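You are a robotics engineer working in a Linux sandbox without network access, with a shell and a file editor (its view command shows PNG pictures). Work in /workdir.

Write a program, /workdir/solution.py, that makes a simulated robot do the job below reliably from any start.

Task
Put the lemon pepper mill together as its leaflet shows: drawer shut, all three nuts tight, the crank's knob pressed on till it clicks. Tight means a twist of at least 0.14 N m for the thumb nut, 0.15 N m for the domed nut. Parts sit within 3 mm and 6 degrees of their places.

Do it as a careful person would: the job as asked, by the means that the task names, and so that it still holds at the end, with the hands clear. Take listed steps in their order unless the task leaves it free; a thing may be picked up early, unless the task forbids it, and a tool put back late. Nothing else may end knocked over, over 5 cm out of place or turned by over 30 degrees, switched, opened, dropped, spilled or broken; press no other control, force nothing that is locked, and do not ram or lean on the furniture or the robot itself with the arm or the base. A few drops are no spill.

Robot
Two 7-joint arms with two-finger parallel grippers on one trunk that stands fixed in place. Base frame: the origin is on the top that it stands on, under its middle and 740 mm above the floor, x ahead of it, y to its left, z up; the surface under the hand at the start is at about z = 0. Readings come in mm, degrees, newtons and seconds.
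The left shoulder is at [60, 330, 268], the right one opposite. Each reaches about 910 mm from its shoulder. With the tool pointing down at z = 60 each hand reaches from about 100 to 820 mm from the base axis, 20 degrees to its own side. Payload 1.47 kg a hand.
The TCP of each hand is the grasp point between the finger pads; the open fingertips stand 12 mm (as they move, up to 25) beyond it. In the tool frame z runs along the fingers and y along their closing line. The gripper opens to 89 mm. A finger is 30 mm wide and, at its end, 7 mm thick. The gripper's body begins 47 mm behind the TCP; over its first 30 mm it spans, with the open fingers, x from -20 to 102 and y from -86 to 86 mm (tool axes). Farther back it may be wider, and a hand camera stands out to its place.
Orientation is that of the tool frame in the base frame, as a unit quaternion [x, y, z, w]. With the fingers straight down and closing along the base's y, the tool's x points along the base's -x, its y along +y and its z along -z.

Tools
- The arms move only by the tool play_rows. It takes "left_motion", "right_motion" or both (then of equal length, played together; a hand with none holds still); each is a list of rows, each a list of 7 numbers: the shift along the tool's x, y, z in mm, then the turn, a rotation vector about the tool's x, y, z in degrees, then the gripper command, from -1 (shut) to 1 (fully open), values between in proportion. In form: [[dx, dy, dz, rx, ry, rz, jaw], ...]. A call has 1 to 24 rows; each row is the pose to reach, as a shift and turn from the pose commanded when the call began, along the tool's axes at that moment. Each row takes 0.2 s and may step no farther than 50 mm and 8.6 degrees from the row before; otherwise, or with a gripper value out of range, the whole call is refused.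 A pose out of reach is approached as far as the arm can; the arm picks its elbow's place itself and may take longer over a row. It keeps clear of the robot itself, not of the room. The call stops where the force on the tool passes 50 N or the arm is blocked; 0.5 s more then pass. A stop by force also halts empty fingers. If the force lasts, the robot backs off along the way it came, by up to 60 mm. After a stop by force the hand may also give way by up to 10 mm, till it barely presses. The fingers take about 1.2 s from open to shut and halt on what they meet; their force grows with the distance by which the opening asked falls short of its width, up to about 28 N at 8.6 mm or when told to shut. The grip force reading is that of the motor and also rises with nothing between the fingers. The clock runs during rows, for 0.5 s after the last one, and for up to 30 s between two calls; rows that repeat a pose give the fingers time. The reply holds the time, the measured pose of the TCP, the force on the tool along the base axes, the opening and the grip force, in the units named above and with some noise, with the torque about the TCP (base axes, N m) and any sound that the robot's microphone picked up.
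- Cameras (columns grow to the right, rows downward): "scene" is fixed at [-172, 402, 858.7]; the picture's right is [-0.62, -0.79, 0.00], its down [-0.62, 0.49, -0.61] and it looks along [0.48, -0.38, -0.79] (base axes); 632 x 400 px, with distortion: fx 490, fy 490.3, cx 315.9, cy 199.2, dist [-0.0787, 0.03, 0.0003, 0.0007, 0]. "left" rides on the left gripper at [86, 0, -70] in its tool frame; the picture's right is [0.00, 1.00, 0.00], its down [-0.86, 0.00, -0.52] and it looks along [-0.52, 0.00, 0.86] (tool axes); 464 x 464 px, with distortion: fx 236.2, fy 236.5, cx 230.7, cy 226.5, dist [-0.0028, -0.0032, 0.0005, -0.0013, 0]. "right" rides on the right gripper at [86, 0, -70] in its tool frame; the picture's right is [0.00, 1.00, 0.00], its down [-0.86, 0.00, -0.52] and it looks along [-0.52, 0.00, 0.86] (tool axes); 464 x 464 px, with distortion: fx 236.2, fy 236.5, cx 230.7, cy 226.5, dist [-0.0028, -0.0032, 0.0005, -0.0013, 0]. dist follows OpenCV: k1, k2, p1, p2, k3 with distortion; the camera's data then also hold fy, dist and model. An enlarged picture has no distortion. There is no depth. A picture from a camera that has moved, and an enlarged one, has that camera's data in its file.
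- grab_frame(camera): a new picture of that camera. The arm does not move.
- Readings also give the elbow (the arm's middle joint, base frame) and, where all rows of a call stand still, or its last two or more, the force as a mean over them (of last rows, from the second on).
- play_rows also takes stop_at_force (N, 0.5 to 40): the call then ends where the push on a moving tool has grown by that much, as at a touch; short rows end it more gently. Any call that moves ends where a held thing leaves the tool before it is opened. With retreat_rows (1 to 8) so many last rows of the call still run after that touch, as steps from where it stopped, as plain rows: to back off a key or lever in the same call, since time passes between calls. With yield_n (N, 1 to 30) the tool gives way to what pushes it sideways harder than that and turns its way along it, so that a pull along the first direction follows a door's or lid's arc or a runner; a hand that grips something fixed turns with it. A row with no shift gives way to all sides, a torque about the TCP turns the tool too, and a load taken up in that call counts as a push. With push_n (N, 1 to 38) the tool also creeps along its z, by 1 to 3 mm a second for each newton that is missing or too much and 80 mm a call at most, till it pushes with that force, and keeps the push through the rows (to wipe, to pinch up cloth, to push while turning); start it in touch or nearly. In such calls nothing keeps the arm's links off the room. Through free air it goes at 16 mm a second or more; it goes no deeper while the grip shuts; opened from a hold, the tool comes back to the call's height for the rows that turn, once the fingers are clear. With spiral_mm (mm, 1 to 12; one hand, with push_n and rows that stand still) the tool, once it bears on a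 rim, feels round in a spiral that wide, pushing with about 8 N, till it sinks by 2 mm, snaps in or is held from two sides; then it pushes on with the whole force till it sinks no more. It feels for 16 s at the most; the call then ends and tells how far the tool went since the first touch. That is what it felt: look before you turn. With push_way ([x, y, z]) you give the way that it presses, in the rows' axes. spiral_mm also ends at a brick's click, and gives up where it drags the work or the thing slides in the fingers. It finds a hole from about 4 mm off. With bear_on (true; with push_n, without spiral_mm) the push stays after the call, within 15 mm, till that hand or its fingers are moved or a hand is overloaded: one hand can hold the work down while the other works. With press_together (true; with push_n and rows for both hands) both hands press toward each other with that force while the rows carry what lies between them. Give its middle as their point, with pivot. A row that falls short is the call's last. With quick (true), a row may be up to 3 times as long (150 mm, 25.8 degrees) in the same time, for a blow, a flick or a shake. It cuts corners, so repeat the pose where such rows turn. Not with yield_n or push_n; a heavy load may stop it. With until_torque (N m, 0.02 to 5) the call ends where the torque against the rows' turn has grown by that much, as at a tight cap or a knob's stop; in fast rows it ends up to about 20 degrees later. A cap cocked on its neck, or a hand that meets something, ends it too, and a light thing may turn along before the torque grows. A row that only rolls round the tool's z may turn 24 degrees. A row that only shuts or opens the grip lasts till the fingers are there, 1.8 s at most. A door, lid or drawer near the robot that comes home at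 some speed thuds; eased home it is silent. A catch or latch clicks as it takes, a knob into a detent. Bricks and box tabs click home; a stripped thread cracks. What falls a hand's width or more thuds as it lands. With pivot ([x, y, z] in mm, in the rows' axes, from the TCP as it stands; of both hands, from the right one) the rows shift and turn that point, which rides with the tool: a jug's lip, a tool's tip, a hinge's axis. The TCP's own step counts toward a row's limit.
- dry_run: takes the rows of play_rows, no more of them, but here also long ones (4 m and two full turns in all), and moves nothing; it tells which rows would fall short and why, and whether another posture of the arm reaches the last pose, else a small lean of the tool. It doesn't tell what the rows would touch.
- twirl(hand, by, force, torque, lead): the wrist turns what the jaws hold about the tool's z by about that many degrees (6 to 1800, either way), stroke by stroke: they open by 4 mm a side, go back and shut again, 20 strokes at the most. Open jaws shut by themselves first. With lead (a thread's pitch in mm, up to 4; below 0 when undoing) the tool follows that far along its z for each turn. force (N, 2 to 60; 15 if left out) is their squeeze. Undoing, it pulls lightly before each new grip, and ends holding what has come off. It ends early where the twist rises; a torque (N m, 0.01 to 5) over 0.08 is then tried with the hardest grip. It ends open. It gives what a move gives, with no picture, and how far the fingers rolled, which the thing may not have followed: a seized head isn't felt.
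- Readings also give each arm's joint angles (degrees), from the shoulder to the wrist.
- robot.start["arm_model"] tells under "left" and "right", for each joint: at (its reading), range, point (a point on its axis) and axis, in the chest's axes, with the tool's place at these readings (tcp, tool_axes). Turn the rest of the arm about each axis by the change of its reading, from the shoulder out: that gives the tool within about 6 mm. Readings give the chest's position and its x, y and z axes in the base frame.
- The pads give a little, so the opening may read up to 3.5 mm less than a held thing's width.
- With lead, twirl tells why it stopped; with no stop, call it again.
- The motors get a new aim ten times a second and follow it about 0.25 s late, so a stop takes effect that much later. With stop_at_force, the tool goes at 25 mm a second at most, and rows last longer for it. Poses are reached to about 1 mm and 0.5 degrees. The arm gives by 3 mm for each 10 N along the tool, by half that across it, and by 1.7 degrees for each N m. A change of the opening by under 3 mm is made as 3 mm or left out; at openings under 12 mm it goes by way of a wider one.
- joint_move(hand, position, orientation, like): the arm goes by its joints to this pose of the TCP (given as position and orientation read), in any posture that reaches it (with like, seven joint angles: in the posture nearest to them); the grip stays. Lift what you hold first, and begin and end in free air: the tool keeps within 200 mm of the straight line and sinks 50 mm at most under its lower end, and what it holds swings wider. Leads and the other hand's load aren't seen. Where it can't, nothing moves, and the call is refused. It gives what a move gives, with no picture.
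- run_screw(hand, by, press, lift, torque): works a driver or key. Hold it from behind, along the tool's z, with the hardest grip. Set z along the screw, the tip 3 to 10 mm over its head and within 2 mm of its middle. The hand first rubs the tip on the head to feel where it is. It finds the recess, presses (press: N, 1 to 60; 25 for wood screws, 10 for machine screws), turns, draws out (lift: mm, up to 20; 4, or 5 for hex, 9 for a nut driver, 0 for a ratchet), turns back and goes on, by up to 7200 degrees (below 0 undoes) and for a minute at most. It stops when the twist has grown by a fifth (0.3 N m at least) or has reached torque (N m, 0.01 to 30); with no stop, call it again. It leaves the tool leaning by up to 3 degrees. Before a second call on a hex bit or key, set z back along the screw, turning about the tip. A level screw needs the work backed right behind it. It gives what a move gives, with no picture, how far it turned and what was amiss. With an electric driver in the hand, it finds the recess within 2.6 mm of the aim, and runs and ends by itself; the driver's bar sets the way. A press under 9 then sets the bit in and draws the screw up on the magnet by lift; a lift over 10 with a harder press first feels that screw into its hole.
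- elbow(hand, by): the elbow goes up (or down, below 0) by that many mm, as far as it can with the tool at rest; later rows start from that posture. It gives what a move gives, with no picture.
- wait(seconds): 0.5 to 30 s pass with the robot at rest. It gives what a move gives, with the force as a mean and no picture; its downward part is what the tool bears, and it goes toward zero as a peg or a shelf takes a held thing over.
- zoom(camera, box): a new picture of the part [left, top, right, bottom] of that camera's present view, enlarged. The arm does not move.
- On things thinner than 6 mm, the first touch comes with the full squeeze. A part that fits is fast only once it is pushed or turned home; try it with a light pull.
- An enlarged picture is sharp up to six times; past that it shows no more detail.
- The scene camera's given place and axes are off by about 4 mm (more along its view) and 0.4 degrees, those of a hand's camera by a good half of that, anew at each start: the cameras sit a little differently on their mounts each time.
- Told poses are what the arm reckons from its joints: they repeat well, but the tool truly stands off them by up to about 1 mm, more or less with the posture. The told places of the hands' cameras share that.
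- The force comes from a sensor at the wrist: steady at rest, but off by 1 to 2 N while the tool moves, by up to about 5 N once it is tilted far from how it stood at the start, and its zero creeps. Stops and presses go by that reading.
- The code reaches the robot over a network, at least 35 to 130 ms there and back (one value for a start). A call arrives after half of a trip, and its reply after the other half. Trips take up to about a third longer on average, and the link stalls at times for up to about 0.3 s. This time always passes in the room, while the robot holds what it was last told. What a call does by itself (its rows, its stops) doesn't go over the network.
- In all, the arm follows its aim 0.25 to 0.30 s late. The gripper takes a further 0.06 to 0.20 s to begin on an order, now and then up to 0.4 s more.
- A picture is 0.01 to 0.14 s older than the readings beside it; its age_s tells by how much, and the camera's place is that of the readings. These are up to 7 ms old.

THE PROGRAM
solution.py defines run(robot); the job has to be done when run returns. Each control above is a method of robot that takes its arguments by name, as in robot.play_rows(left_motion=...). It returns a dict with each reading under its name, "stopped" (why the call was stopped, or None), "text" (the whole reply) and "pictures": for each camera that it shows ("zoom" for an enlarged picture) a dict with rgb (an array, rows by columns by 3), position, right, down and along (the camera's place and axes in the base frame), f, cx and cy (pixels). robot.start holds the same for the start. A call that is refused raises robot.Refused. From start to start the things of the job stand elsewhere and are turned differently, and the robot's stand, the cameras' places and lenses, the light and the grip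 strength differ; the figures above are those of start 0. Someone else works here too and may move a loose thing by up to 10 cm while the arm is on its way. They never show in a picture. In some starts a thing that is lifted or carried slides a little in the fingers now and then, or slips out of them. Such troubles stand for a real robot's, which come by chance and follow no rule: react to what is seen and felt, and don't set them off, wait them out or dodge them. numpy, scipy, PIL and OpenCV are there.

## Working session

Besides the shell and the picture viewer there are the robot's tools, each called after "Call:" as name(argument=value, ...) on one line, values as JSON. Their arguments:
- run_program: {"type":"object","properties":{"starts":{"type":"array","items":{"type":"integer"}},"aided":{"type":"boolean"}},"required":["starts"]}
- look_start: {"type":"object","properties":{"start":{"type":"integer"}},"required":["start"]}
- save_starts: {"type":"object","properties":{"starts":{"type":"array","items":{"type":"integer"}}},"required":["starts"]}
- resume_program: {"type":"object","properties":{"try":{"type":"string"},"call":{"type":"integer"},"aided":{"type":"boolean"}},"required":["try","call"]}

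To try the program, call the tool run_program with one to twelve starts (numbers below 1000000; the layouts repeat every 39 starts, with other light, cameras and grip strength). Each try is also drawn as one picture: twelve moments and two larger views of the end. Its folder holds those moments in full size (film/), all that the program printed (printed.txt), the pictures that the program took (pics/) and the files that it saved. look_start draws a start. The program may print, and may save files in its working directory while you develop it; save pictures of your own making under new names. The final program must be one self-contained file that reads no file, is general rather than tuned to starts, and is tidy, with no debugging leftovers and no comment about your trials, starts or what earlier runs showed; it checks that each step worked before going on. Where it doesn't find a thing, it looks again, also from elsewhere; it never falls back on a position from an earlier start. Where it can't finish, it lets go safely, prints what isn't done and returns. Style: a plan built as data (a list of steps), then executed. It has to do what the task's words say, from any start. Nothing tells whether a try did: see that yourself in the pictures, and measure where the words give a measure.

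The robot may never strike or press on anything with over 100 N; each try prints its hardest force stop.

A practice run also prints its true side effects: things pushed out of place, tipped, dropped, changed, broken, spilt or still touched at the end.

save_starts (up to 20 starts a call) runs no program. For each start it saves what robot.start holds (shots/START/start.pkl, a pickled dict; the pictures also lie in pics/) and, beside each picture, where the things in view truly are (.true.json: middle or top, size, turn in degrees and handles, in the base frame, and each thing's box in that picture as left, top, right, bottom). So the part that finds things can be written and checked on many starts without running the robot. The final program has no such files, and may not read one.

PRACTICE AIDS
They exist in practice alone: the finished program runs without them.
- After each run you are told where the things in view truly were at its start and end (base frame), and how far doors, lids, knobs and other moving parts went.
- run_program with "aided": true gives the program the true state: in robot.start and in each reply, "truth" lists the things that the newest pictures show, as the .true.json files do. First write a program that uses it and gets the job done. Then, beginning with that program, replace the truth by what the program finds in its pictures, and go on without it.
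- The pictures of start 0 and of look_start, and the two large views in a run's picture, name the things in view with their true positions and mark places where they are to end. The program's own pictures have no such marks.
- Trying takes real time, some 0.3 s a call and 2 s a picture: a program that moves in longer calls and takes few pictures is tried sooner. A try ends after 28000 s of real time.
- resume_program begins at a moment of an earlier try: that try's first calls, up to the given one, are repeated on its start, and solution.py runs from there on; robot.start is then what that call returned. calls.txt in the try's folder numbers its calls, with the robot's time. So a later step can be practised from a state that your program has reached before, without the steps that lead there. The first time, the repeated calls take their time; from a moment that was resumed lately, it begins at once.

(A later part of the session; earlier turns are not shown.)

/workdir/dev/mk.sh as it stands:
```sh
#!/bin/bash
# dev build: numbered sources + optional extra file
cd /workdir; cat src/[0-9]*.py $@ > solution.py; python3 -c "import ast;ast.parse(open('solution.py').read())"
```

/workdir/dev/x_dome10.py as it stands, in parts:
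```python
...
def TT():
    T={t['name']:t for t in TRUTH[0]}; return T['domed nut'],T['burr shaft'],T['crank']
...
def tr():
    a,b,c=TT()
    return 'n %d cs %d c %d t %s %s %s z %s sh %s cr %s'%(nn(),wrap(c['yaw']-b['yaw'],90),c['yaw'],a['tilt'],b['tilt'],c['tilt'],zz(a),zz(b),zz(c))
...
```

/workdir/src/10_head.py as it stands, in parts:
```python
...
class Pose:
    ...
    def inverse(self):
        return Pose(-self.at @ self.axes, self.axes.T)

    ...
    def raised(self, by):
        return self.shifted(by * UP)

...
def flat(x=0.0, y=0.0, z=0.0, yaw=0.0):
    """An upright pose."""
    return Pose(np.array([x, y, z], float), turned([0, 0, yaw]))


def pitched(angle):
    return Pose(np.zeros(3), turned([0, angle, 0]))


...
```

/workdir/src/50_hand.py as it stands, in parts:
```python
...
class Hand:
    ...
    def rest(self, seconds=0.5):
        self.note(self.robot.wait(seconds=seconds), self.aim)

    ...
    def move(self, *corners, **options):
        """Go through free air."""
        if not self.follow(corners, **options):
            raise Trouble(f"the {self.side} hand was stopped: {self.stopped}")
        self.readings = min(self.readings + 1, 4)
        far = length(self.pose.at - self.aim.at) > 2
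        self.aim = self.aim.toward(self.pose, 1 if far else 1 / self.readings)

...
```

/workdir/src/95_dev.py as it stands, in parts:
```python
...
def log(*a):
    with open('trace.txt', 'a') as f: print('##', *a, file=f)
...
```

```bash
cd /workdir; cat src/80_plan.py src/95_dev.py src/96_truth.py; cat dev/x_dome10.py; cat dev/ed.py dev/hl.sh dev/tr.sh dev/rs.sh dev/x.sh
```

```text
# ---------------------------------------------------------------- the plan

PARTS = {"box": BOX, "hopper": HOPPER, "drawer": DRAWER, "crank": CRANK, "ring burr": RING,
         "first thumb nut": THUMB_NUT, "second thumb nut": THUMB_NUT, "knob": KNOB, "domed nut": DOMED_NUT,
         "collar": COLLAR, "shaft": SHAFT}


@dataclass(frozen=True)
class Step:
    what: str
    action: object
    part: str = None
    base: str = "box"
    seat: Pose = None              # where the part comes to rest, in the frame of the base
    mouth: float = 0.0             # how far above its seat the part first meets the mill
    torque: float = 0.0


PLAN = [
    Step("find the parts", look_round),
    Step("make room round the box", make_room),
    Step("slide the drawer in", slide_in, "drawer"),
    Step("push the drawer shut", push_shut, "drawer"),
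    Step("set the ring burr in", set_on, "ring burr", "box", flat(0, 0, 56), mouth=18),
    Step("set the shaft in", set_on, "shaft", "box", flat(0, 0, 56), mouth=28),
    Step("set the hopper on", set_on, "hopper", "box", flat(0, 0, 74), mouth=75),
    Step("set the first thumb nut on", set_on, "first thumb nut", "box", flat(62, 0, 84), mouth=4),
    Step("tighten the first thumb nut", tighten, "first thumb nut", "box", flat(62, 0, 78), torque=0.14),
    Step("set the second thumb nut on", set_on, "second thumb nut", "box", flat(-62, 0, 84), mouth=4),
    Step("tighten the second thumb nut", tighten, "second thumb nut", "box", flat(-62, 0, 78), torque=0.14),
    Step("set the collar on", set_on, "collar", "shaft", flat(0, 0, 54), mouth=39),
    Step("set the crank on", set_on, "crank", "shaft", flat(0, 0, 70), mouth=23),
    Step("set the domed nut on", set_on, "domed nut", "shaft", flat(0, 0, 87.5), mouth=5),
    Step("hold the crank", hold_crank),
    Step("tighten the domed nut", tighten, "domed nut", "shaft", flat(0, 0, 81.7), torque=0.15),
    Step("free the crank", free_crank),
    Step("turn the crank along the box", turn_crank, "domed nut"),
    Step("set the knob on", set_on, "knob", "crank", flat(72, 0, 9), mouth=14),
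    Step("press the knob on", press_on, "knob"),
    Step("level the crank", level_crank, "knob", "crank", flat(72, 0, 9)),
]
LAST_STEP = Step("take the hands away", stand_back)
ATTEMPTS = 5


def carry_out(bench, step):
    """Try a step, several times if need be. Returns whether it worked."""
    for attempt in range(ATTEMPTS):
        try:
            if attempt:
                bench.recover()
            step.action(bench, step)
            return True
        except (Trouble, bench.robot.Refused) as trouble:
            print(f"Trying to {step.what}: {trouble}.")
            bench.in_doubt |= isinstance(trouble, Surprise)
            log('TROUBLE', step.what, trouble)  # DEV
    return False


def run(robot):
    first = dev_start(robot)  # DEV
    bench = Bench(robot, [Part(name, kind) for name, kind in PARTS.items()])
    dev_restore(bench, first)  # DEV
    for number, step in enumerate(PLAN):
        if number < first: continue  # DEV
        if dev_step(bench, number, step): return  # DEV
        if not carry_out(bench, step):
            print("Not done: " + "; ".join(left.what for left in PLAN[number:]) + ".")
            break
    carry_out(bench, LAST_STEP)


import pickle, sys
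np.set_printoptions(precision=2, suppress=True, linewidth=200)
COUNT = [0, 0]; LAST = [None]
def caller():
    f = sys._getframe(2); names = []
    while f and f.f_code.co_name != 'run' and len(names) < 7:
        names.append(f.f_code.co_name); f = f.f_back
    return [n for n in names if n not in ('note', 'play', 'picture', 'look_at', '<lambda>', '<listcomp>')]
def trace(h):
    ex = [l for l in h.text.split('\n') if not l.startswith(('left_', 'right_', 'chest')) and 'joints allow' not in l]
    with open('trace.txt', 'a') as f:
        print(ex[0], h.side[0], '<'.join(caller()[:4]), h.pose.at, 'yaw %.1f' % h.pose.yaw, 'F', h.force, 'T', h.torque, 'w', h.opening, 'j', h.joints.round().astype(int), ' | '.join(ex[1:]), file=f)
def keep(h, reply, told):
    COUNT[0] += 1; LAST[0] = reply.get('truth')
    name = 'v%03d_%s' % (COUNT[0], caller()[0] if caller() else 'x')
    with open('trace.txt', 'a') as f: print('PIC', name, file=f)
    pickle.dump(dict(shot=reply['pictures']['zoom'], told=(told.at, told.axes), err=h.mount_error, truth=reply.get('truth'), tool=(h.pose.at, h.pose.axes), opening=h.opening, side=h.side), open(name + '.pkl', 'wb'))
def log(*a):
    with open('trace.txt', 'a') as f: print('##', *a, file=f)
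def ps(p): return '%s yaw %.1f tilt %.1f' % (p.at, p.yaw, np.degrees(np.arccos(min(1, abs(p.axes[2, 2])))))
FOUND = []


KINDS = {'mill box': BOX, 'mill drawer': DRAWER, 'ring burr': RING, 'burr shaft': SHAFT, 'copper hopper': HOPPER, 'setting collar': COLLAR, 'crank': CRANK, 'thumb nut': THUMB_NUT, 'domed nut': DOMED_NUT, 'crank knob': KNOB}
def true_pose(t):
    p = flat(t['centre'][0], t['centre'][1], t['foot_top_z'][0], t['yaw'])
    if t['name'] == 'mill drawer': p = p @ flat(0, -29)
    if t['name'] == 'crank': p = p @ flat(-35, 0)
    return p
def note_fit(view, part, edges, pose, quality):
    T = [t for t in (LAST[0] or []) if KINDS.get(t['name']) is part.kind]; s = ''
    if T:
        t = min(T, key=lambda t: length(true_pose(t).at - pose.at)); p = true_pose(t)
        s = 'TRUE-est %s dyaw %.1f tilt %s' % (p.at - pose.at, wrap(p.yaw - pose.yaw, part.kind.symmetry) if part.kind.symmetry else 0, t['tilt'])
    log('fit', part.name, ps(pose), 'q %.2f n %d' % (quality, len(edges)), 'moved', pose.at - part.pose.at, '%.1f' % wrap(pose.yaw - part.pose.yaw), s)
    pickle.dump(pose.carry(edges), open('e%03d.pkl' % COUNT[0], 'wb'))
def resumed(robot): return robot.start['t'] > 0
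def pp(p): return None if p is None else (p.at, p.axes)
def up(p): return None if p is None else Pose(*p)
def dev_step(bench, number, step):
    import time
    bench.hands[0].rest()
    t = bench.hands[0].text.split('\n')[0]
    log('STEP', number, step.what, t, 'cpu %.0f' % time.process_time())
    H = bench.hands
    pickle.dump(dict(number=number, parts=[(pp(p.pose), p.fitted) for p in bench.parts], hands=[(h.mount_error, h.table_tone, h.jaw, h.model, h.lens) for h in H],
                     hand=H.index(bench.hand) if bench.hand else None, helper=H.index(bench.helper) if bench.helper else None,
                     rest={k: getattr(bench, k) for k in ('clutter', 'on_table', 'kept_free', 'surveys')}), open('state%02d.pkl' % number, 'wb'))
    return number >= STOP_AT
STOP_AT = 99
def dev_start(robot):
    if not resumed(robot): return 0
    d = pickle.load(open('/workdir/dev/resume.pkl', 'rb'))
    robot.start['arm_model'] = {s: h[3] for s, h in zip(SURVEY, d['hands'])}; robot.start['pictures'] = {s: h[4] for s, h in zip(SURVEY, d['hands'])}
    return d['number']
def dev_restore(bench, first):
    if not first: return
    d = pickle.load(open('/workdir/dev/resume.pkl', 'rb'))
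    for part, (p, f) in zip(bench.parts, d['parts']): part.pose, part.fitted = up(p), f
    for h, v in zip(bench.hands, d['hands']): h.mount_error, h.table_tone, h.jaw = v[:3]
    bench.hand = None if d['hand'] is None else bench.hands[d['hand']]; bench.helper = None if d['helper'] is None else bench.hands[d['helper']]
    for k, v in d['rest'].items(): setattr(bench, k, v)

TRUTH=[None]
_note=Hand.note
def note(self,reply,aim=None):
    TRUTH[0]=reply.get('truth') or TRUTH[0]; _note(self,reply,aim)
Hand.note=note
def TT():
    T={t['name']:t for t in TRUTH[0]}; return T['domed nut'],T['burr shaft'],T['crank']
def zz(a): return '%d/%d/%d'%(a['foot_top_z'][0],a['centre'][2],a['foot_top_z'][1])
def nn():
    a,b,c=TT(); return (a['yaw']-b['yaw'])%360
def tr():
    a,b,c=TT()
    return 'n %d cs %d c %d t %s %s %s z %s sh %s cr %s'%(nn(),wrap(c['yaw']-b['yaw'],90),c['yaw'],a['tilt'],b['tilt'],c['tilt'],zz(a),zz(b),zz(c))
def xwrench(hand,nut,start,torque,way=1,most=110,push=None,stepd=4):
    hand.move(start); idle=hand.twist(); grip(hand,nut); log('x grip',tr()); hit=False
    if push: hand.play([hand.aim]*12,push_n=push); log('x pushed',hand.force,hand.pose.at[2],tr())
    for turn in np.arange(stepd,most,stepd):
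        if push: hand.play([hand.aim@flat(yaw=way*stepd/2),hand.aim@flat(yaw=way*stepd)])
        else: hand.follow([start@flat(yaw=way*turn)],turn=stepd/2+.1)
        a=hand.torque[2]-idle; hand.rest(); b=hand.torque[2]-idle
        log('x',turn,'%.2f %.2f'%(a,b),hand.opening,hand.force,tr())
        if way*b>torque: hit=True; break
    if push: hand.play([hand.aim@flat(z=-push*.3)]*2)
    hand.open_to(nut.kind.hold.width+8); hand.rest(); hand.aim=hand.pose
    log('x open',tr())
    return hit
def xgrip(bench, step):
    crank=bench.part('crank')
    axis, discs = bench.part("shaft").pose.at, bench.obstacles(crank)
    choices = []
    for hand, aside, lean in product(bench.hands, range(-45, 46, 15), (60,)):
        toward, turner = crank.pose.yaw+180 + aside, bench.other(hand)
        tool = pointing_down(*crank.pose.carry([72,0,6]), toward, lean) @ flat(z=10-fingertip(20))
        outside = tool@flat(z=-40)
        distance = length((axis - turner.shoulder)[:2])
        if hand.side=='left' and hand.reaches(tool, outside) and abs(wrap(toward-bearing(axis-hand.shoulder)))<80:
            room = min(gap(pose.carry(gripper_points(36)), discs) for pose in (tool, outside))
            if room > 1:
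                choices.append((hand.strain_at(tool) + 10 / room + abs(aside)/30, hand, [outside, tool]))
    log('x choices',len(choices),ps(crank.pose))
    choice = bench.go_to_best(choices)
    h=bench.hand; h.open_to(36)
    h.feel(choice[2][1]); h.open_to(0); log('x gripped',h.opening,h.force,tr())
    h.move(h.aim.raised(72*np.sin(np.radians(crank.pose.dip))),stride=2); h.rest(); log('x level',h.force,tr())
    for _ in range(3):
        c=TT()[2]
        if c['tilt']==0: break
        h.move(h.aim.raised((-1 if c['foot_top_z'][1]>149 else 1)*c['tilt']*1.1),stride=2); h.rest(); log('x level',h.force,tr())
    bench.helper = h; h.mount_error=np.zeros(6)
def xtighten(bench,step):
    nut, seat = bench.part(step.part), bench.part(step.base).pose @ step.seat
    middle = reach_round(bench, nut, [hand for hand in bench.hands if hand is not bench.helper])
    hand = bench.hand
    S=dict(total=0,last=nn()); log('x start',tr())
    def total():
        S['total']+=wrap(S['last']-nn()); S['last']=nn(); return S['total']
    def mid(): return middle.raised(-min(5.8,total()/360))
    for _ in range(20):
        if total()>2090: break
        by=min(130,2100-total()); m=mid(); hand.move(m@flat(yaw=wrap(m.yaw-hand.aim.yaw)))
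        stroke(hand,nut,m@flat(yaw=-65),m@flat(0,0,by/360,by-65)); total()
    log('x total',total())
    xwrench(hand,nut,mid()@flat(yaw=-65),.3,1,125,None,6)
    xwrench(hand,nut,mid()@flat(yaw=-65),.3,1,125,None,6)
    for k in range(4):
        m=mid(); hand.move(m@flat(yaw=wrap(m.yaw-hand.aim.yaw))); hand.move(m@flat(yaw=-65),turn=23); grip(hand,nut); T=[]
        for turn in (0,65): hand.follow([m@flat(yaw=turn)],turn=8 if k<4 else 23); T.append(hand.torque[2])
        hand.open_to(32); log('x force',total(),np.array(T),tr())
    xwrench(hand,nut,mid()@flat(yaw=65),1,-1,70,None,6)
def tr_thumb():
    return ' '.join('yaw %d z %s t %s'%(t['yaw'],zz(t),t['tilt']) for t in TRUTH[0] if t['name']=='thumb nut' and t['centre'][2]>40)
_run=run
def run(robot):
    global STOP_AT,ATTEMPTS,tr
    import os
    for v in range(1,9):
        try: os.mkdir('/workdir/dev/claim/%d'%v); break
        except FileExistsError: pass
    log('x variant',v)
    ATTEMPTS=2; T=replace(PLAN[15],action=xtighten)
    def orient(bench,step):
        sh=bench.part('shaft'); way=bearing(bench.hands[1].shoulder-sh.pose.at)
        sh.pose=min([sh.pose@flat(yaw=k) for k in (0,90,180,270)],key=lambda p:abs(wrap(p.yaw-way)))
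    PLAN[:]=[PLAN[i] for i in (0,4,5,6)]+[Step('o',orient),PLAN[12],Step('grip',xgrip),PLAN[13],T,PLAN[16]]; ATTEMPTS=4
    STOP_AT=len(PLAN)-1
    _run(robot)
class F:
    def __init__(s,n):
        import glob; s.p=glob.glob('/workdir/src/%s*'%n)[0]; s.t=open(s.p).read()
    def __enter__(s): return s
    def __exit__(s,a,*r):
        if a is None: open(s.p,'w').write(s.t)
    def rep(s,a,b,n=1):
        assert s.t.count(a)>=1 and (n is None or s.t.count(a)==n),(s.p,s.t.count(a),a); s.t=s.t.replace(a,b)
    def span(s,a,b,new):
        i=s.t.index(a); j=s.t.index(b,i+1) if b else len(s.t); s.t=s.t[:i]+new+s.t[j:]
#!/bin/bash
# headline log of a run: hl.sh run from to width
d=$(ls -d /workdir/runs/$1* | tail -1)
sed -n "/^## STEP ${2:-0} /,/^## STEP ${3:-99} /p" $d/trace.txt | grep '^##' | sed -E 's/  +/ /g; s/\[ /[/g; s/ \]/]/g; s/^## //; s/ tilt 0\.[0-9]//; s/ tilt 0$//; s/TRUE-est/T-e/' | cut -c1-${4:-200}
#!/bin/bash
# show trace of newest (or given) run without joints
d=$(ls -d /workdir/runs/${1:-[0-9]}* | tail -1); echo $d
sed -E 's/ j \[[^]]*\]//; s/follow<//; s/  +/ /g' $d/trace.txt | grep -v ' rest<\| __init__' | cut -c1-${2:-260}
#!/bin/bash
# prepare a resume: rs.sh rundir step
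cd /workdir; d=$(ls -d runs/$1* | tail -1); cp $d/state$(printf %02d $2).pkl dev/resume.pkl
t=$(grep "^## STEP $2 " $d/trace.txt | sed -E 's/.*t: ([0-9.]+).*/\1/'); echo $d; grep " $t s" $d/calls.txt
grep '^## x\|TROUB' /workdir/runs/$1*/trace.txt -h | sed -E 's/  +/ /g; s/## x //; s/\[ /[/'
```

```bash
cd /workdir; ls runs | tail -12; bash dev/x.sh 043_start37 | head -20; dev/tr.sh 043_start37 220 | sed -n '/x choices/,/STEP 7/p' | head -40
```

```text
041_start115
041_start154
041_start193
041_start37
042_start115
042_start154
042_start232
042_start37
043_start115
043_start154
043_start232
043_start37
variant 3
choices 3 [289.51 42.98 126.61] yaw 86.4 tilt 7.2
gripped 19.6 [1.1 0.5 0.9] n 103 cs -1 c 84 t 0 2 7 z 0/10/20 sh 56/103/150 cr 116/134/152
level [0.5 -0.1 0.3] n 104 cs 0 c 84 t 0 1 7 z 0/10/20 sh 56/103/149 cr 125/142/159
level [0.1 0.1 0.6] n 104 cs 0 c 84 t 0 2 7 z 0/10/20 sh 56/103/150 cr 118/135/152
level [1. 1.1 6.7] n 104 cs 0 c 84 t 0 2 11 z 0/10/20 sh 56/103/150 cr 112/132/152
level [1.2 0.5 16.6] n 105 cs 0 c 83 t 0 4 19 z 0/10/20 sh 56/103/150 cr 102/128/154
start n 214 cs 0 c 82 t 5 5 18 z 143/154/165 sh 56/103/151 cr 104/130/156
total 1743.0
grip n 271 cs 0 c 80 t 4 4 9 z 138/149/160 sh 56/103/151 cr 114/133/152
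6 0.04 0.02 24.4 [0.2 0.3 0.3] n 265 cs 0 c 80 t 4 4 9 z 138/149/160 sh 56/103/151 cr 114/133/152
12 0.04 0.01 24.4 [1.9 1.4 0.2] n 260 cs 0 c 80 t 4 4 9 z 138/149/160 sh 56/103/151 cr 114/133/152
18 0.04 0.02 23.9 [0.4 -0.2 0.2] n 254 cs 0 c 80 t 4 4 9 z 138/149/160 sh 56/103/151 cr 114/133/152
24 0.03 0.02 23.9 [0.3 -0.2 0.1] n 248 cs 0 c 80 t 4 4 9 z 138/149/160 sh 56/103/151 cr 114/133/152
30 0.02 0.02 23.9 [2. 1.2 0. ] n 242 cs 0 c 80 t 4 4 9 z 138/149/160 sh 56/103/150 cr 114/133/152
36 0.03 0.02 23.9 [1.2 -0.1 0.5] n 237 cs 0 c 80 t 4 4 9 z 138/149/160 sh 56/103/151 cr 114/133/152
42 0.03 0.02 23.9 [2.4 0.8 0.2] n 231 cs 0 c 80 t 4 4 9 z 138/149/160 sh 56/103/151 cr 114/133/152
48 0.03 0.02 23.9 [1.3 0.1 0.4] n 225 cs 0 c 80 t 4 4 9 z 138/149/160 sh 56/103/151 cr 114/133/152
54 0.03 0.02 23.9 [1. 0.1 0.3] n 220 cs 0 c 80 t 4 4 9 z 138/149/160 sh 56/103/151 cr 114/133/152
60 0.05 0.03 23.9 [2.6 1.4 0.3] n 215 cs 1 c 80 t 4 4 9 z 138/149/160 sh 56/103/151 cr 114/133/151
## x choices 3 [289.51 42.98 126.61] yaw 86.4 tilt 7.2
t: 367.1 l move<travel<go_to_best [308.7 159. 151.8] yaw -108.5 F [0.3 0.2 1.1] T [ 0.09 -0.05 0.02] w 26.5 
t: 369.2 l open_to<xgrip<carry_out [308.6 159.9 150.5] yaw -108.5 F [0.3 0.3 1. ] T [ 0.06 -0.05 0.02] w 36.3 
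t: 371.8 l feel<xgrip<carry_out [297.6 126.8 130.9] yaw -108.6 F [0. 0.5 1.1] T [ 0.06 -0.06 0.07] w 36.3 
t: 373.2 l open_to<xgrip<carry_out [298. 127. 131.] yaw -108.3 F [1.1 0.5 0.9] T [ 0.04 -0.05 0.12] w 19.6 
## x gripped 19.6 [1.1 0.5 0.9] n 103 cs -1 c 84 t 0 2 7 z 0/10/20 sh 56/103/150 cr 116/134/152
t: 374.8 l move<xgrip<carry_out [298.4 127.1 139.6] yaw -108.5 F [0.6 0.4 0.1] T [ 0.11 -0.07 0.07] w 19.6 
## x level [ 0.5 -0.1 0.3] n 104 cs 0 c 84 t 0 1 7 z 0/10/20 sh 56/103/149 cr 125/142/159
t: 377.3 l move<xgrip<carry_out [298.8 126.8 132.2] yaw -108.5 F [0.3 0.3 0.6] T [ 0.12 -0.08 0.06] w 19.6 
## x level [0.1 0.1 0.6] n 104 cs 0 c 84 t 0 2 7 z 0/10/20 sh 56/103/150 cr 118/135/152
t: 379.9 l move<xgrip<carry_out [299.7 127.9 126.7] yaw -108.3 F [1.1 1.1 7. ] T [-0.19 -0.03 0.1 ] w 19.6 
## x level [1. 1.1 6.7] n 104 cs 0 c 84 t 0 2 11 z 0/10/20 sh 56/103/150 cr 112/132/152
t: 382.9 l move<xgrip<carry_out [301.3 127.9 118.6] yaw -108.3 F [ 0.9 0.4 17.7] T [-0.38 0.04 0.15] w 19.6 
## x level [ 1.2 0.5 16.6] n 105 cs 0 c 83 t 0 4 19 z 0/10/20 sh 56/103/150 cr 102/128/154
## STEP 7 set the domed nut on t: 385.1 cpu 16
```

View /workdir/dev/leaf.png

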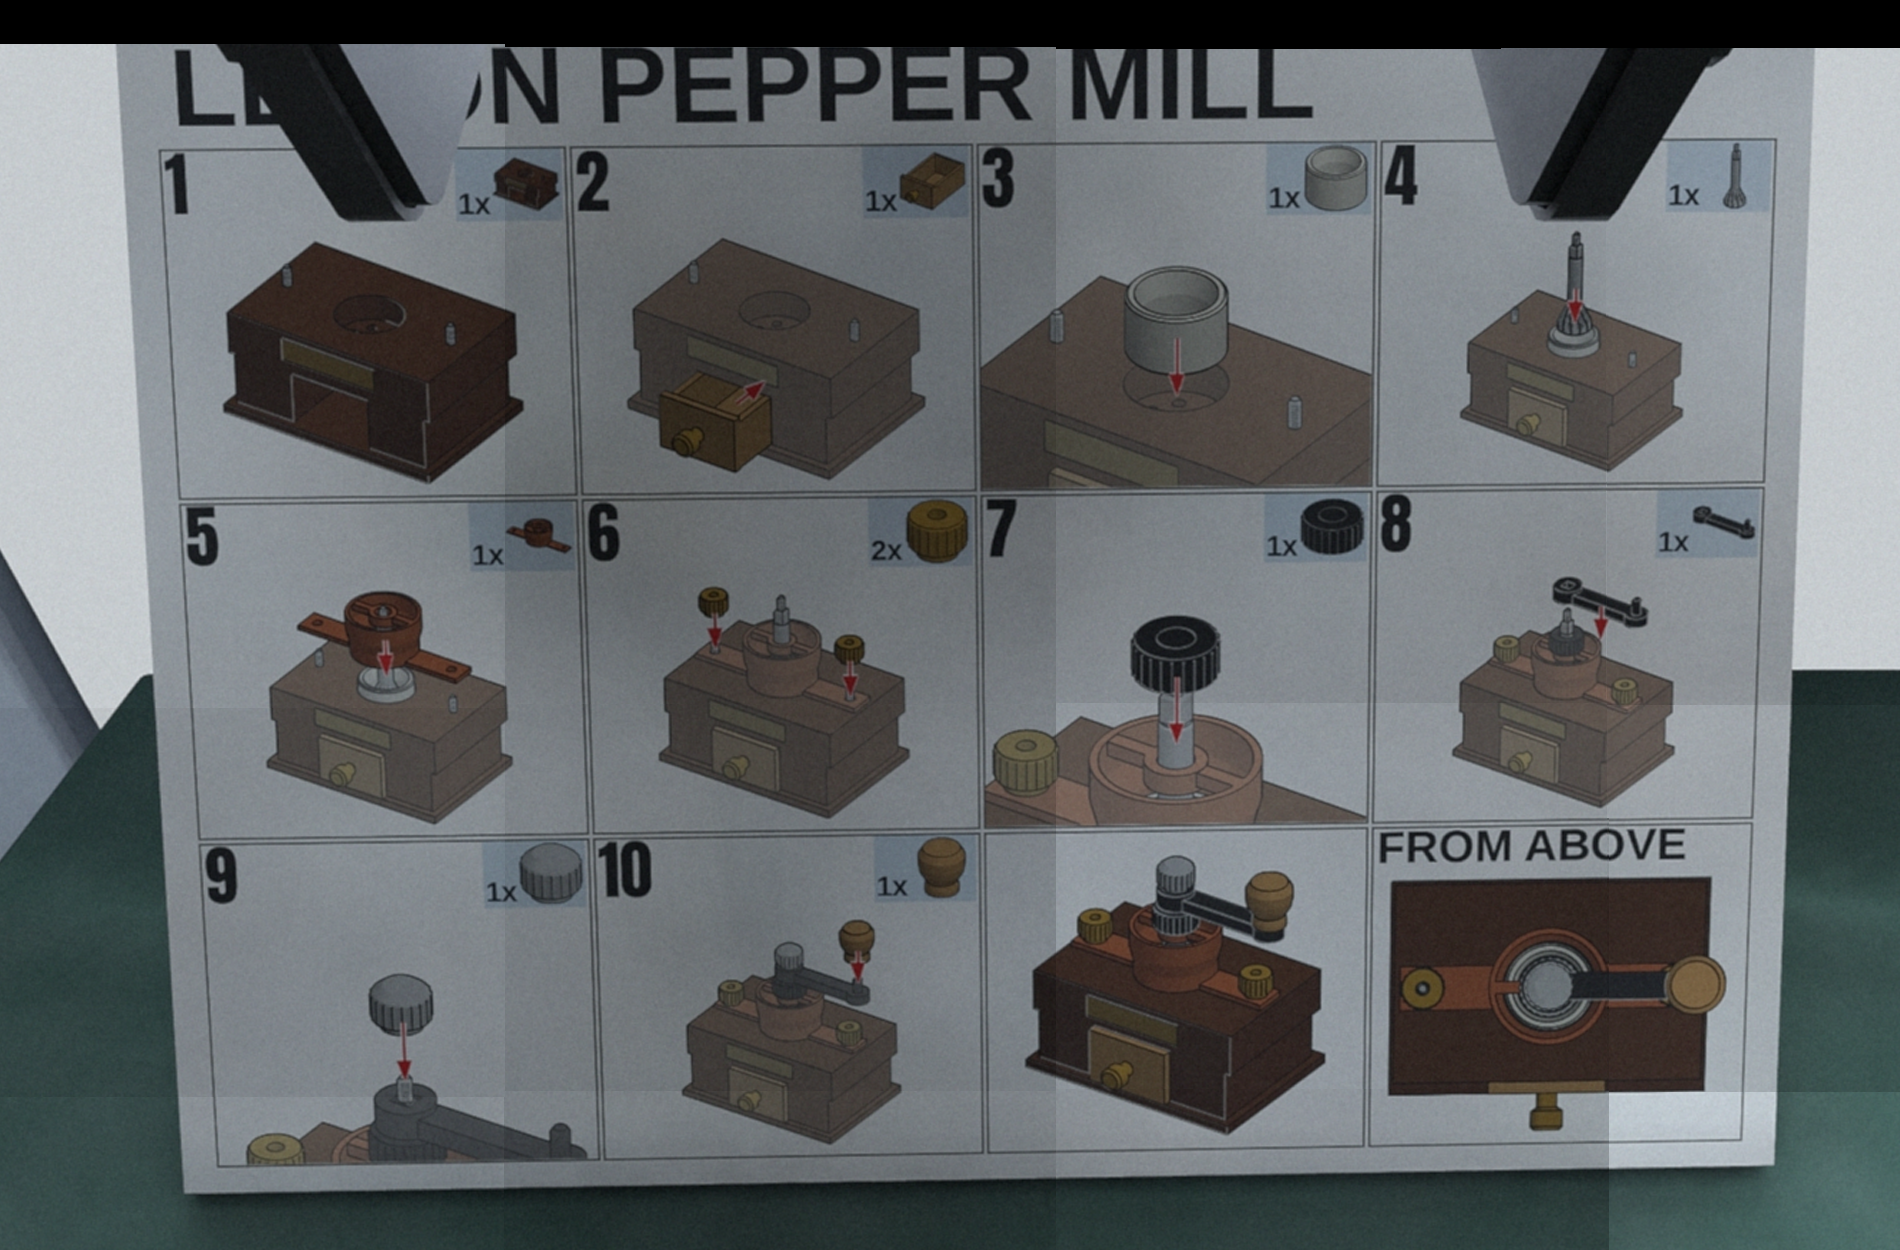

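```bash
cd /workdir; python3 - <<'E'
t=open('dev/x_dome10.py').read()
i=t.index("    h.move(h.aim.raised(72*np.sin"); j=t.index("    bench.helper = h;")
t=t[:i]+'''    pose=crank.pose
    for _ in range(2):
        level=flat(*pose.at[:2],126.0-(0.7 if V[0]%2 else 0),pose.yaw)
        h.move(level@pose.inverse()@h.aim,stride=2,turn=2); h.rest(); log('x level',h.force,tr())
        c=TT()[2]
        if c['tilt']==0 or c['foot_top_z'][0]>=125: break
        pose=level@pitched(c['tilt'])
'''+t[j:]
t=t.replace("    log('x variant',v)\n","    log('x variant',v); V[0]=v\n").replace("TRUTH=[None]","TRUTH=[None]; V=[0]")
open('dev/x_dome11.py','w').write(t)
E
rm -rf dev/claim; mkdir dev/claim; dev/mk.sh dev/x_dome11.py
```

```text
(no output)
```

Call:
run_program(starts=[37,115,154,232], aided=true)

```text
start 37: the program ran to its end; ended at 755 s after 482 calls; force stops 0; side effects: none; picture: runs/044_start37/film.png
truly, at the start (base frame, mm): mill box middle [289.0, 43.0, 44.0], turned -92.0 degrees; mill drawer middle [85.0, 182.0, 20.0], turned 53.0 degrees; ring burr middle [371.0, 348.0, 14.0], turned -160.0 degrees; burr shaft middle [289.0, 277.0, 46.0], turned 37.0 degrees; copper hopper middle [378.0, 224.0, 18.0], turned 83.0 degrees; setting collar middle [151.0, -14.0, 7.0], turned 61.0 degrees; crank middle [145.0, -102.0, 12.0], turned -15.0 degrees; thumb nut middle [253.0, -143.0, 8.0], turned 49.0 degrees; thumb nut middle [245.0, -75.0, 8.0], turned 145.0 degrees; domed nut middle [375.0, -27.0, 10.0], turned 98.0 degrees; crank knob middle [421.0, -78.0, 17.0], turned -57.0 degrees; leaflet middle [565.0, 43.0, 133.0], turned -90.0 degrees; juice glass middle [300.0, -360.0, 31.0], turned -90.0 degrees
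truly, at the end (base frame, mm): mill box middle [288.0, 43.0, 44.0], turned -93.0 degrees; mill drawer middle [85.0, 182.0, 20.0], turned 53.0 degrees; ring burr middle [288.0, 43.0, 70.0], turned -115.0 degrees; burr shaft middle [288.0, 44.0, 103.0], turned 25.0 degrees; copper hopper middle [288.0, 43.0, 92.0], turned 88.0 degrees; setting collar middle [151.0, -14.0, 7.0], turned 61.0 degrees; crank middle [273.0, 77.0, 135.0], turned 115.0 degrees; thumb nut middle [253.0, -143.0, 8.0], turned 49.0 degrees; thumb nut middle [245.0, -75.0, 8.0], turned 145.0 degrees; domed nut middle [375.0, -27.0, 10.0], turned 98.0 degrees; crank knob middle [421.0, -78.0, 17.0], turned -57.0 degrees
Trying to set the crank on: the crank does not go onto its seat.
Trying to set the crank on: the crank is not seen on the shaft.
Trying to set the crank on: the crank is not where it was.
Trying to set the crank on: the crank is not where it was.
Not done: set the crank on; grip; set the domed nut on; tighten the domed nut; free the crank.

start 115: the program ran to its end; ended at 722 s after 542 calls; force stops 0; side effects: pm crank is still touched; picture: runs/044_start115/film.png
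truly, at the start (base frame, mm): mill box middle [289.0, 43.0, 44.0], turned -92.0 degrees; mill drawer middle [85.0, 182.0, 20.0], turned 53.0 degrees; ring burr middle [371.0, 349.0, 14.0], turned -160.0 degrees; burr shaft middle [289.0, 277.0, 46.0], turned 37.0 degrees; copper hopper middle [378.0, 224.0, 18.0], turned 83.0 degrees; setting collar middle [151.0, -14.0, 7.0], turned 61.0 degrees; crank middle [145.0, -102.0, 12.0], turned -15.0 degrees; thumb nut middle [253.0, -143.0, 8.0], turned 49.0 degrees; thumb nut middle [245.0, -75.0, 8.0], turned 145.0 degrees; domed nut middle [375.0, -27.0, 10.0], turned 98.0 degrees; crank knob middle [421.0, -78.0, 17.0], turned -57.0 degrees; leaflet middle [565.0, 43.0, 133.0], turned -90.0 degrees; juice glass middle [300.0, -360.0, 31.0], turned -90.0 degrees
truly, at the end (base frame, mm): mill box middle [288.0, 43.0, 44.0], turned -92.0 degrees; mill drawer middle [85.0, 182.0, 20.0], turned 53.0 degrees; ring burr middle [288.0, 43.0, 70.0], turned -130.0 degrees; burr shaft middle [287.0, 43.0, 102.0], turned -9.0 degrees; copper hopper middle [287.0, 43.0, 92.0], turned 88.0 degrees; setting collar middle [151.0, -14.0, 7.0], turned 61.0 degrees; crank middle [288.0, 77.0, 137.0], turned 88.0 degrees; thumb nut middle [253.0, -143.0, 8.0], turned 49.0 degrees; thumb nut middle [245.0, -75.0, 8.0], turned 145.0 degrees; domed nut middle [287.0, 42.0, 147.0], turned -47.0 degrees; crank knob middle [421.0, -78.0, 17.0], turned -57.0 degrees; leaflet middle [565.0, 43.0, 133.0], turned -90.0 degrees; juice glass middle [300.0, -360.0, 31.0], turned -90.0 degrees

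start 154: the program ran to its end; ended at 769 s after 550 calls; force stops 0; side effects: pm crank is still touched; picture: runs/044_start154/film.png
truly, at the start (base frame, mm): mill box middle [289.0, 43.0, 44.0], turned -92.0 degrees; mill drawer middle [85.0, 182.0, 20.0], turned 53.0 degrees; ring burr middle [371.0, 349.0, 14.0], turned -160.0 degrees; burr shaft middle [289.0, 277.0, 46.0], turned 37.0 degrees; copper hopper middle [378.0, 224.0, 18.0], turned 83.0 degrees; setting collar middle [151.0, -14.0, 7.0], turned 61.0 degrees; crank middle [145.0, -102.0, 12.0], turned -15.0 degrees; thumb nut middle [253.0, -143.0, 8.0], turned 49.0 degrees; thumb nut middle [245.0, -75.0, 8.0], turned 145.0 degrees; domed nut middle [375.0, -27.0, 10.0], turned 98.0 degrees; crank knob middle [421.0, -78.0, 17.0], turned -57.0 degrees; leaflet middle [565.0, 43.0, 133.0], turned -90.0 degrees; juice glass middle [300.0, -360.0, 31.0], turned -90.0 degrees
truly, at the end (base frame, mm): mill box middle [289.0, 43.0, 44.0], turned -92.0 degrees; mill drawer middle [85.0, 182.0, 20.0], turned 53.0 degrees; ring burr middle [290.0, 44.0, 70.0], turned -122.0 degrees; burr shaft middle [291.0, 43.0, 102.0], turned -10.0 degrees; copper hopper middle [290.0, 43.0, 92.0], turned 88.0 degrees; setting collar middle [151.0, -14.0, 7.0], turned 61.0 degrees; crank middle [293.0, 78.0, 137.0], turned 87.0 degrees; thumb nut middle [253.0, -143.0, 8.0], turned 49.0 degrees; thumb nut middle [245.0, -75.0, 8.0], turned 145.0 degrees; domed nut middle [291.0, 43.0, 147.0], turned -48.0 degrees; crank knob middle [421.0, -78.0, 17.0], turned -57.0 degrees; leaflet middle [565.0, 43.0, 133.0], turned -90.0 degrees; juice glass middle [300.0, -360.0, 31.0], turned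 -90.0 degrees

start 232: the program ran to its end; ended at 713 s after 544 calls; force stops 0; side effects: pm crank is still touched; picture: runs/044_start232/film.png
truly, at the start (base frame, mm): mill box middle [289.0, 43.0, 44.0], turned -92.0 degrees; mill drawer middle [85.0, 182.0, 20.0], turned 53.0 degrees; ring burr middle [371.0, 348.0, 14.0], turned -160.0 degrees; burr shaft middle [289.0, 277.0, 46.0], turned 37.0 degrees; copper hopper middle [378.0, 224.0, 18.0], turned 83.0 degrees; setting collar middle [151.0, -14.0, 7.0], turned 61.0 degrees; crank middle [145.0, -102.0, 12.0], turned -15.0 degrees; thumb nut middle [253.0, -143.0, 8.0], turned 49.0 degrees; thumb nut middle [245.0, -75.0, 8.0], turned 145.0 degrees; domed nut middle [375.0, -27.0, 10.0], turned 98.0 degrees; crank knob middle [421.0, -78.0, 17.0], turned -57.0 degrees; leaflet middle [565.0, 43.0, 133.0], turned -90.0 degrees; juice glass middle [300.0, -360.0, 31.0], turned -90.0 degrees
truly, at the end (base frame, mm): mill box middle [288.0, 43.0, 44.0], turned -92.0 degrees; mill drawer middle [85.0, 182.0, 20.0], turned 53.0 degrees; ring burr middle [287.0, 43.0, 70.0], turned -123.0 degrees; burr shaft middle [287.0, 43.0, 102.0], turned -9.0 degrees; copper hopper middle [287.0, 43.0, 92.0], turned 88.0 degrees; setting collar middle [151.0, -14.0, 7.0], turned 61.0 degrees; crank middle [289.0, 78.0, 137.0], turned 88.0 degrees; thumb nut middle [245.0, -75.0, 8.0], turned 145.0 degrees; domed nut middle [288.0, 43.0, 147.0], turned -47.0 degrees; crank knob middle [421.0, -78.0, 17.0], turned -57.0 degrees; leaflet middle [565.0, 43.0, 133.0], turned -90.0 degrees; juice glass middle [300.0, -360.0, 31.0], turned -90.0 degrees
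```

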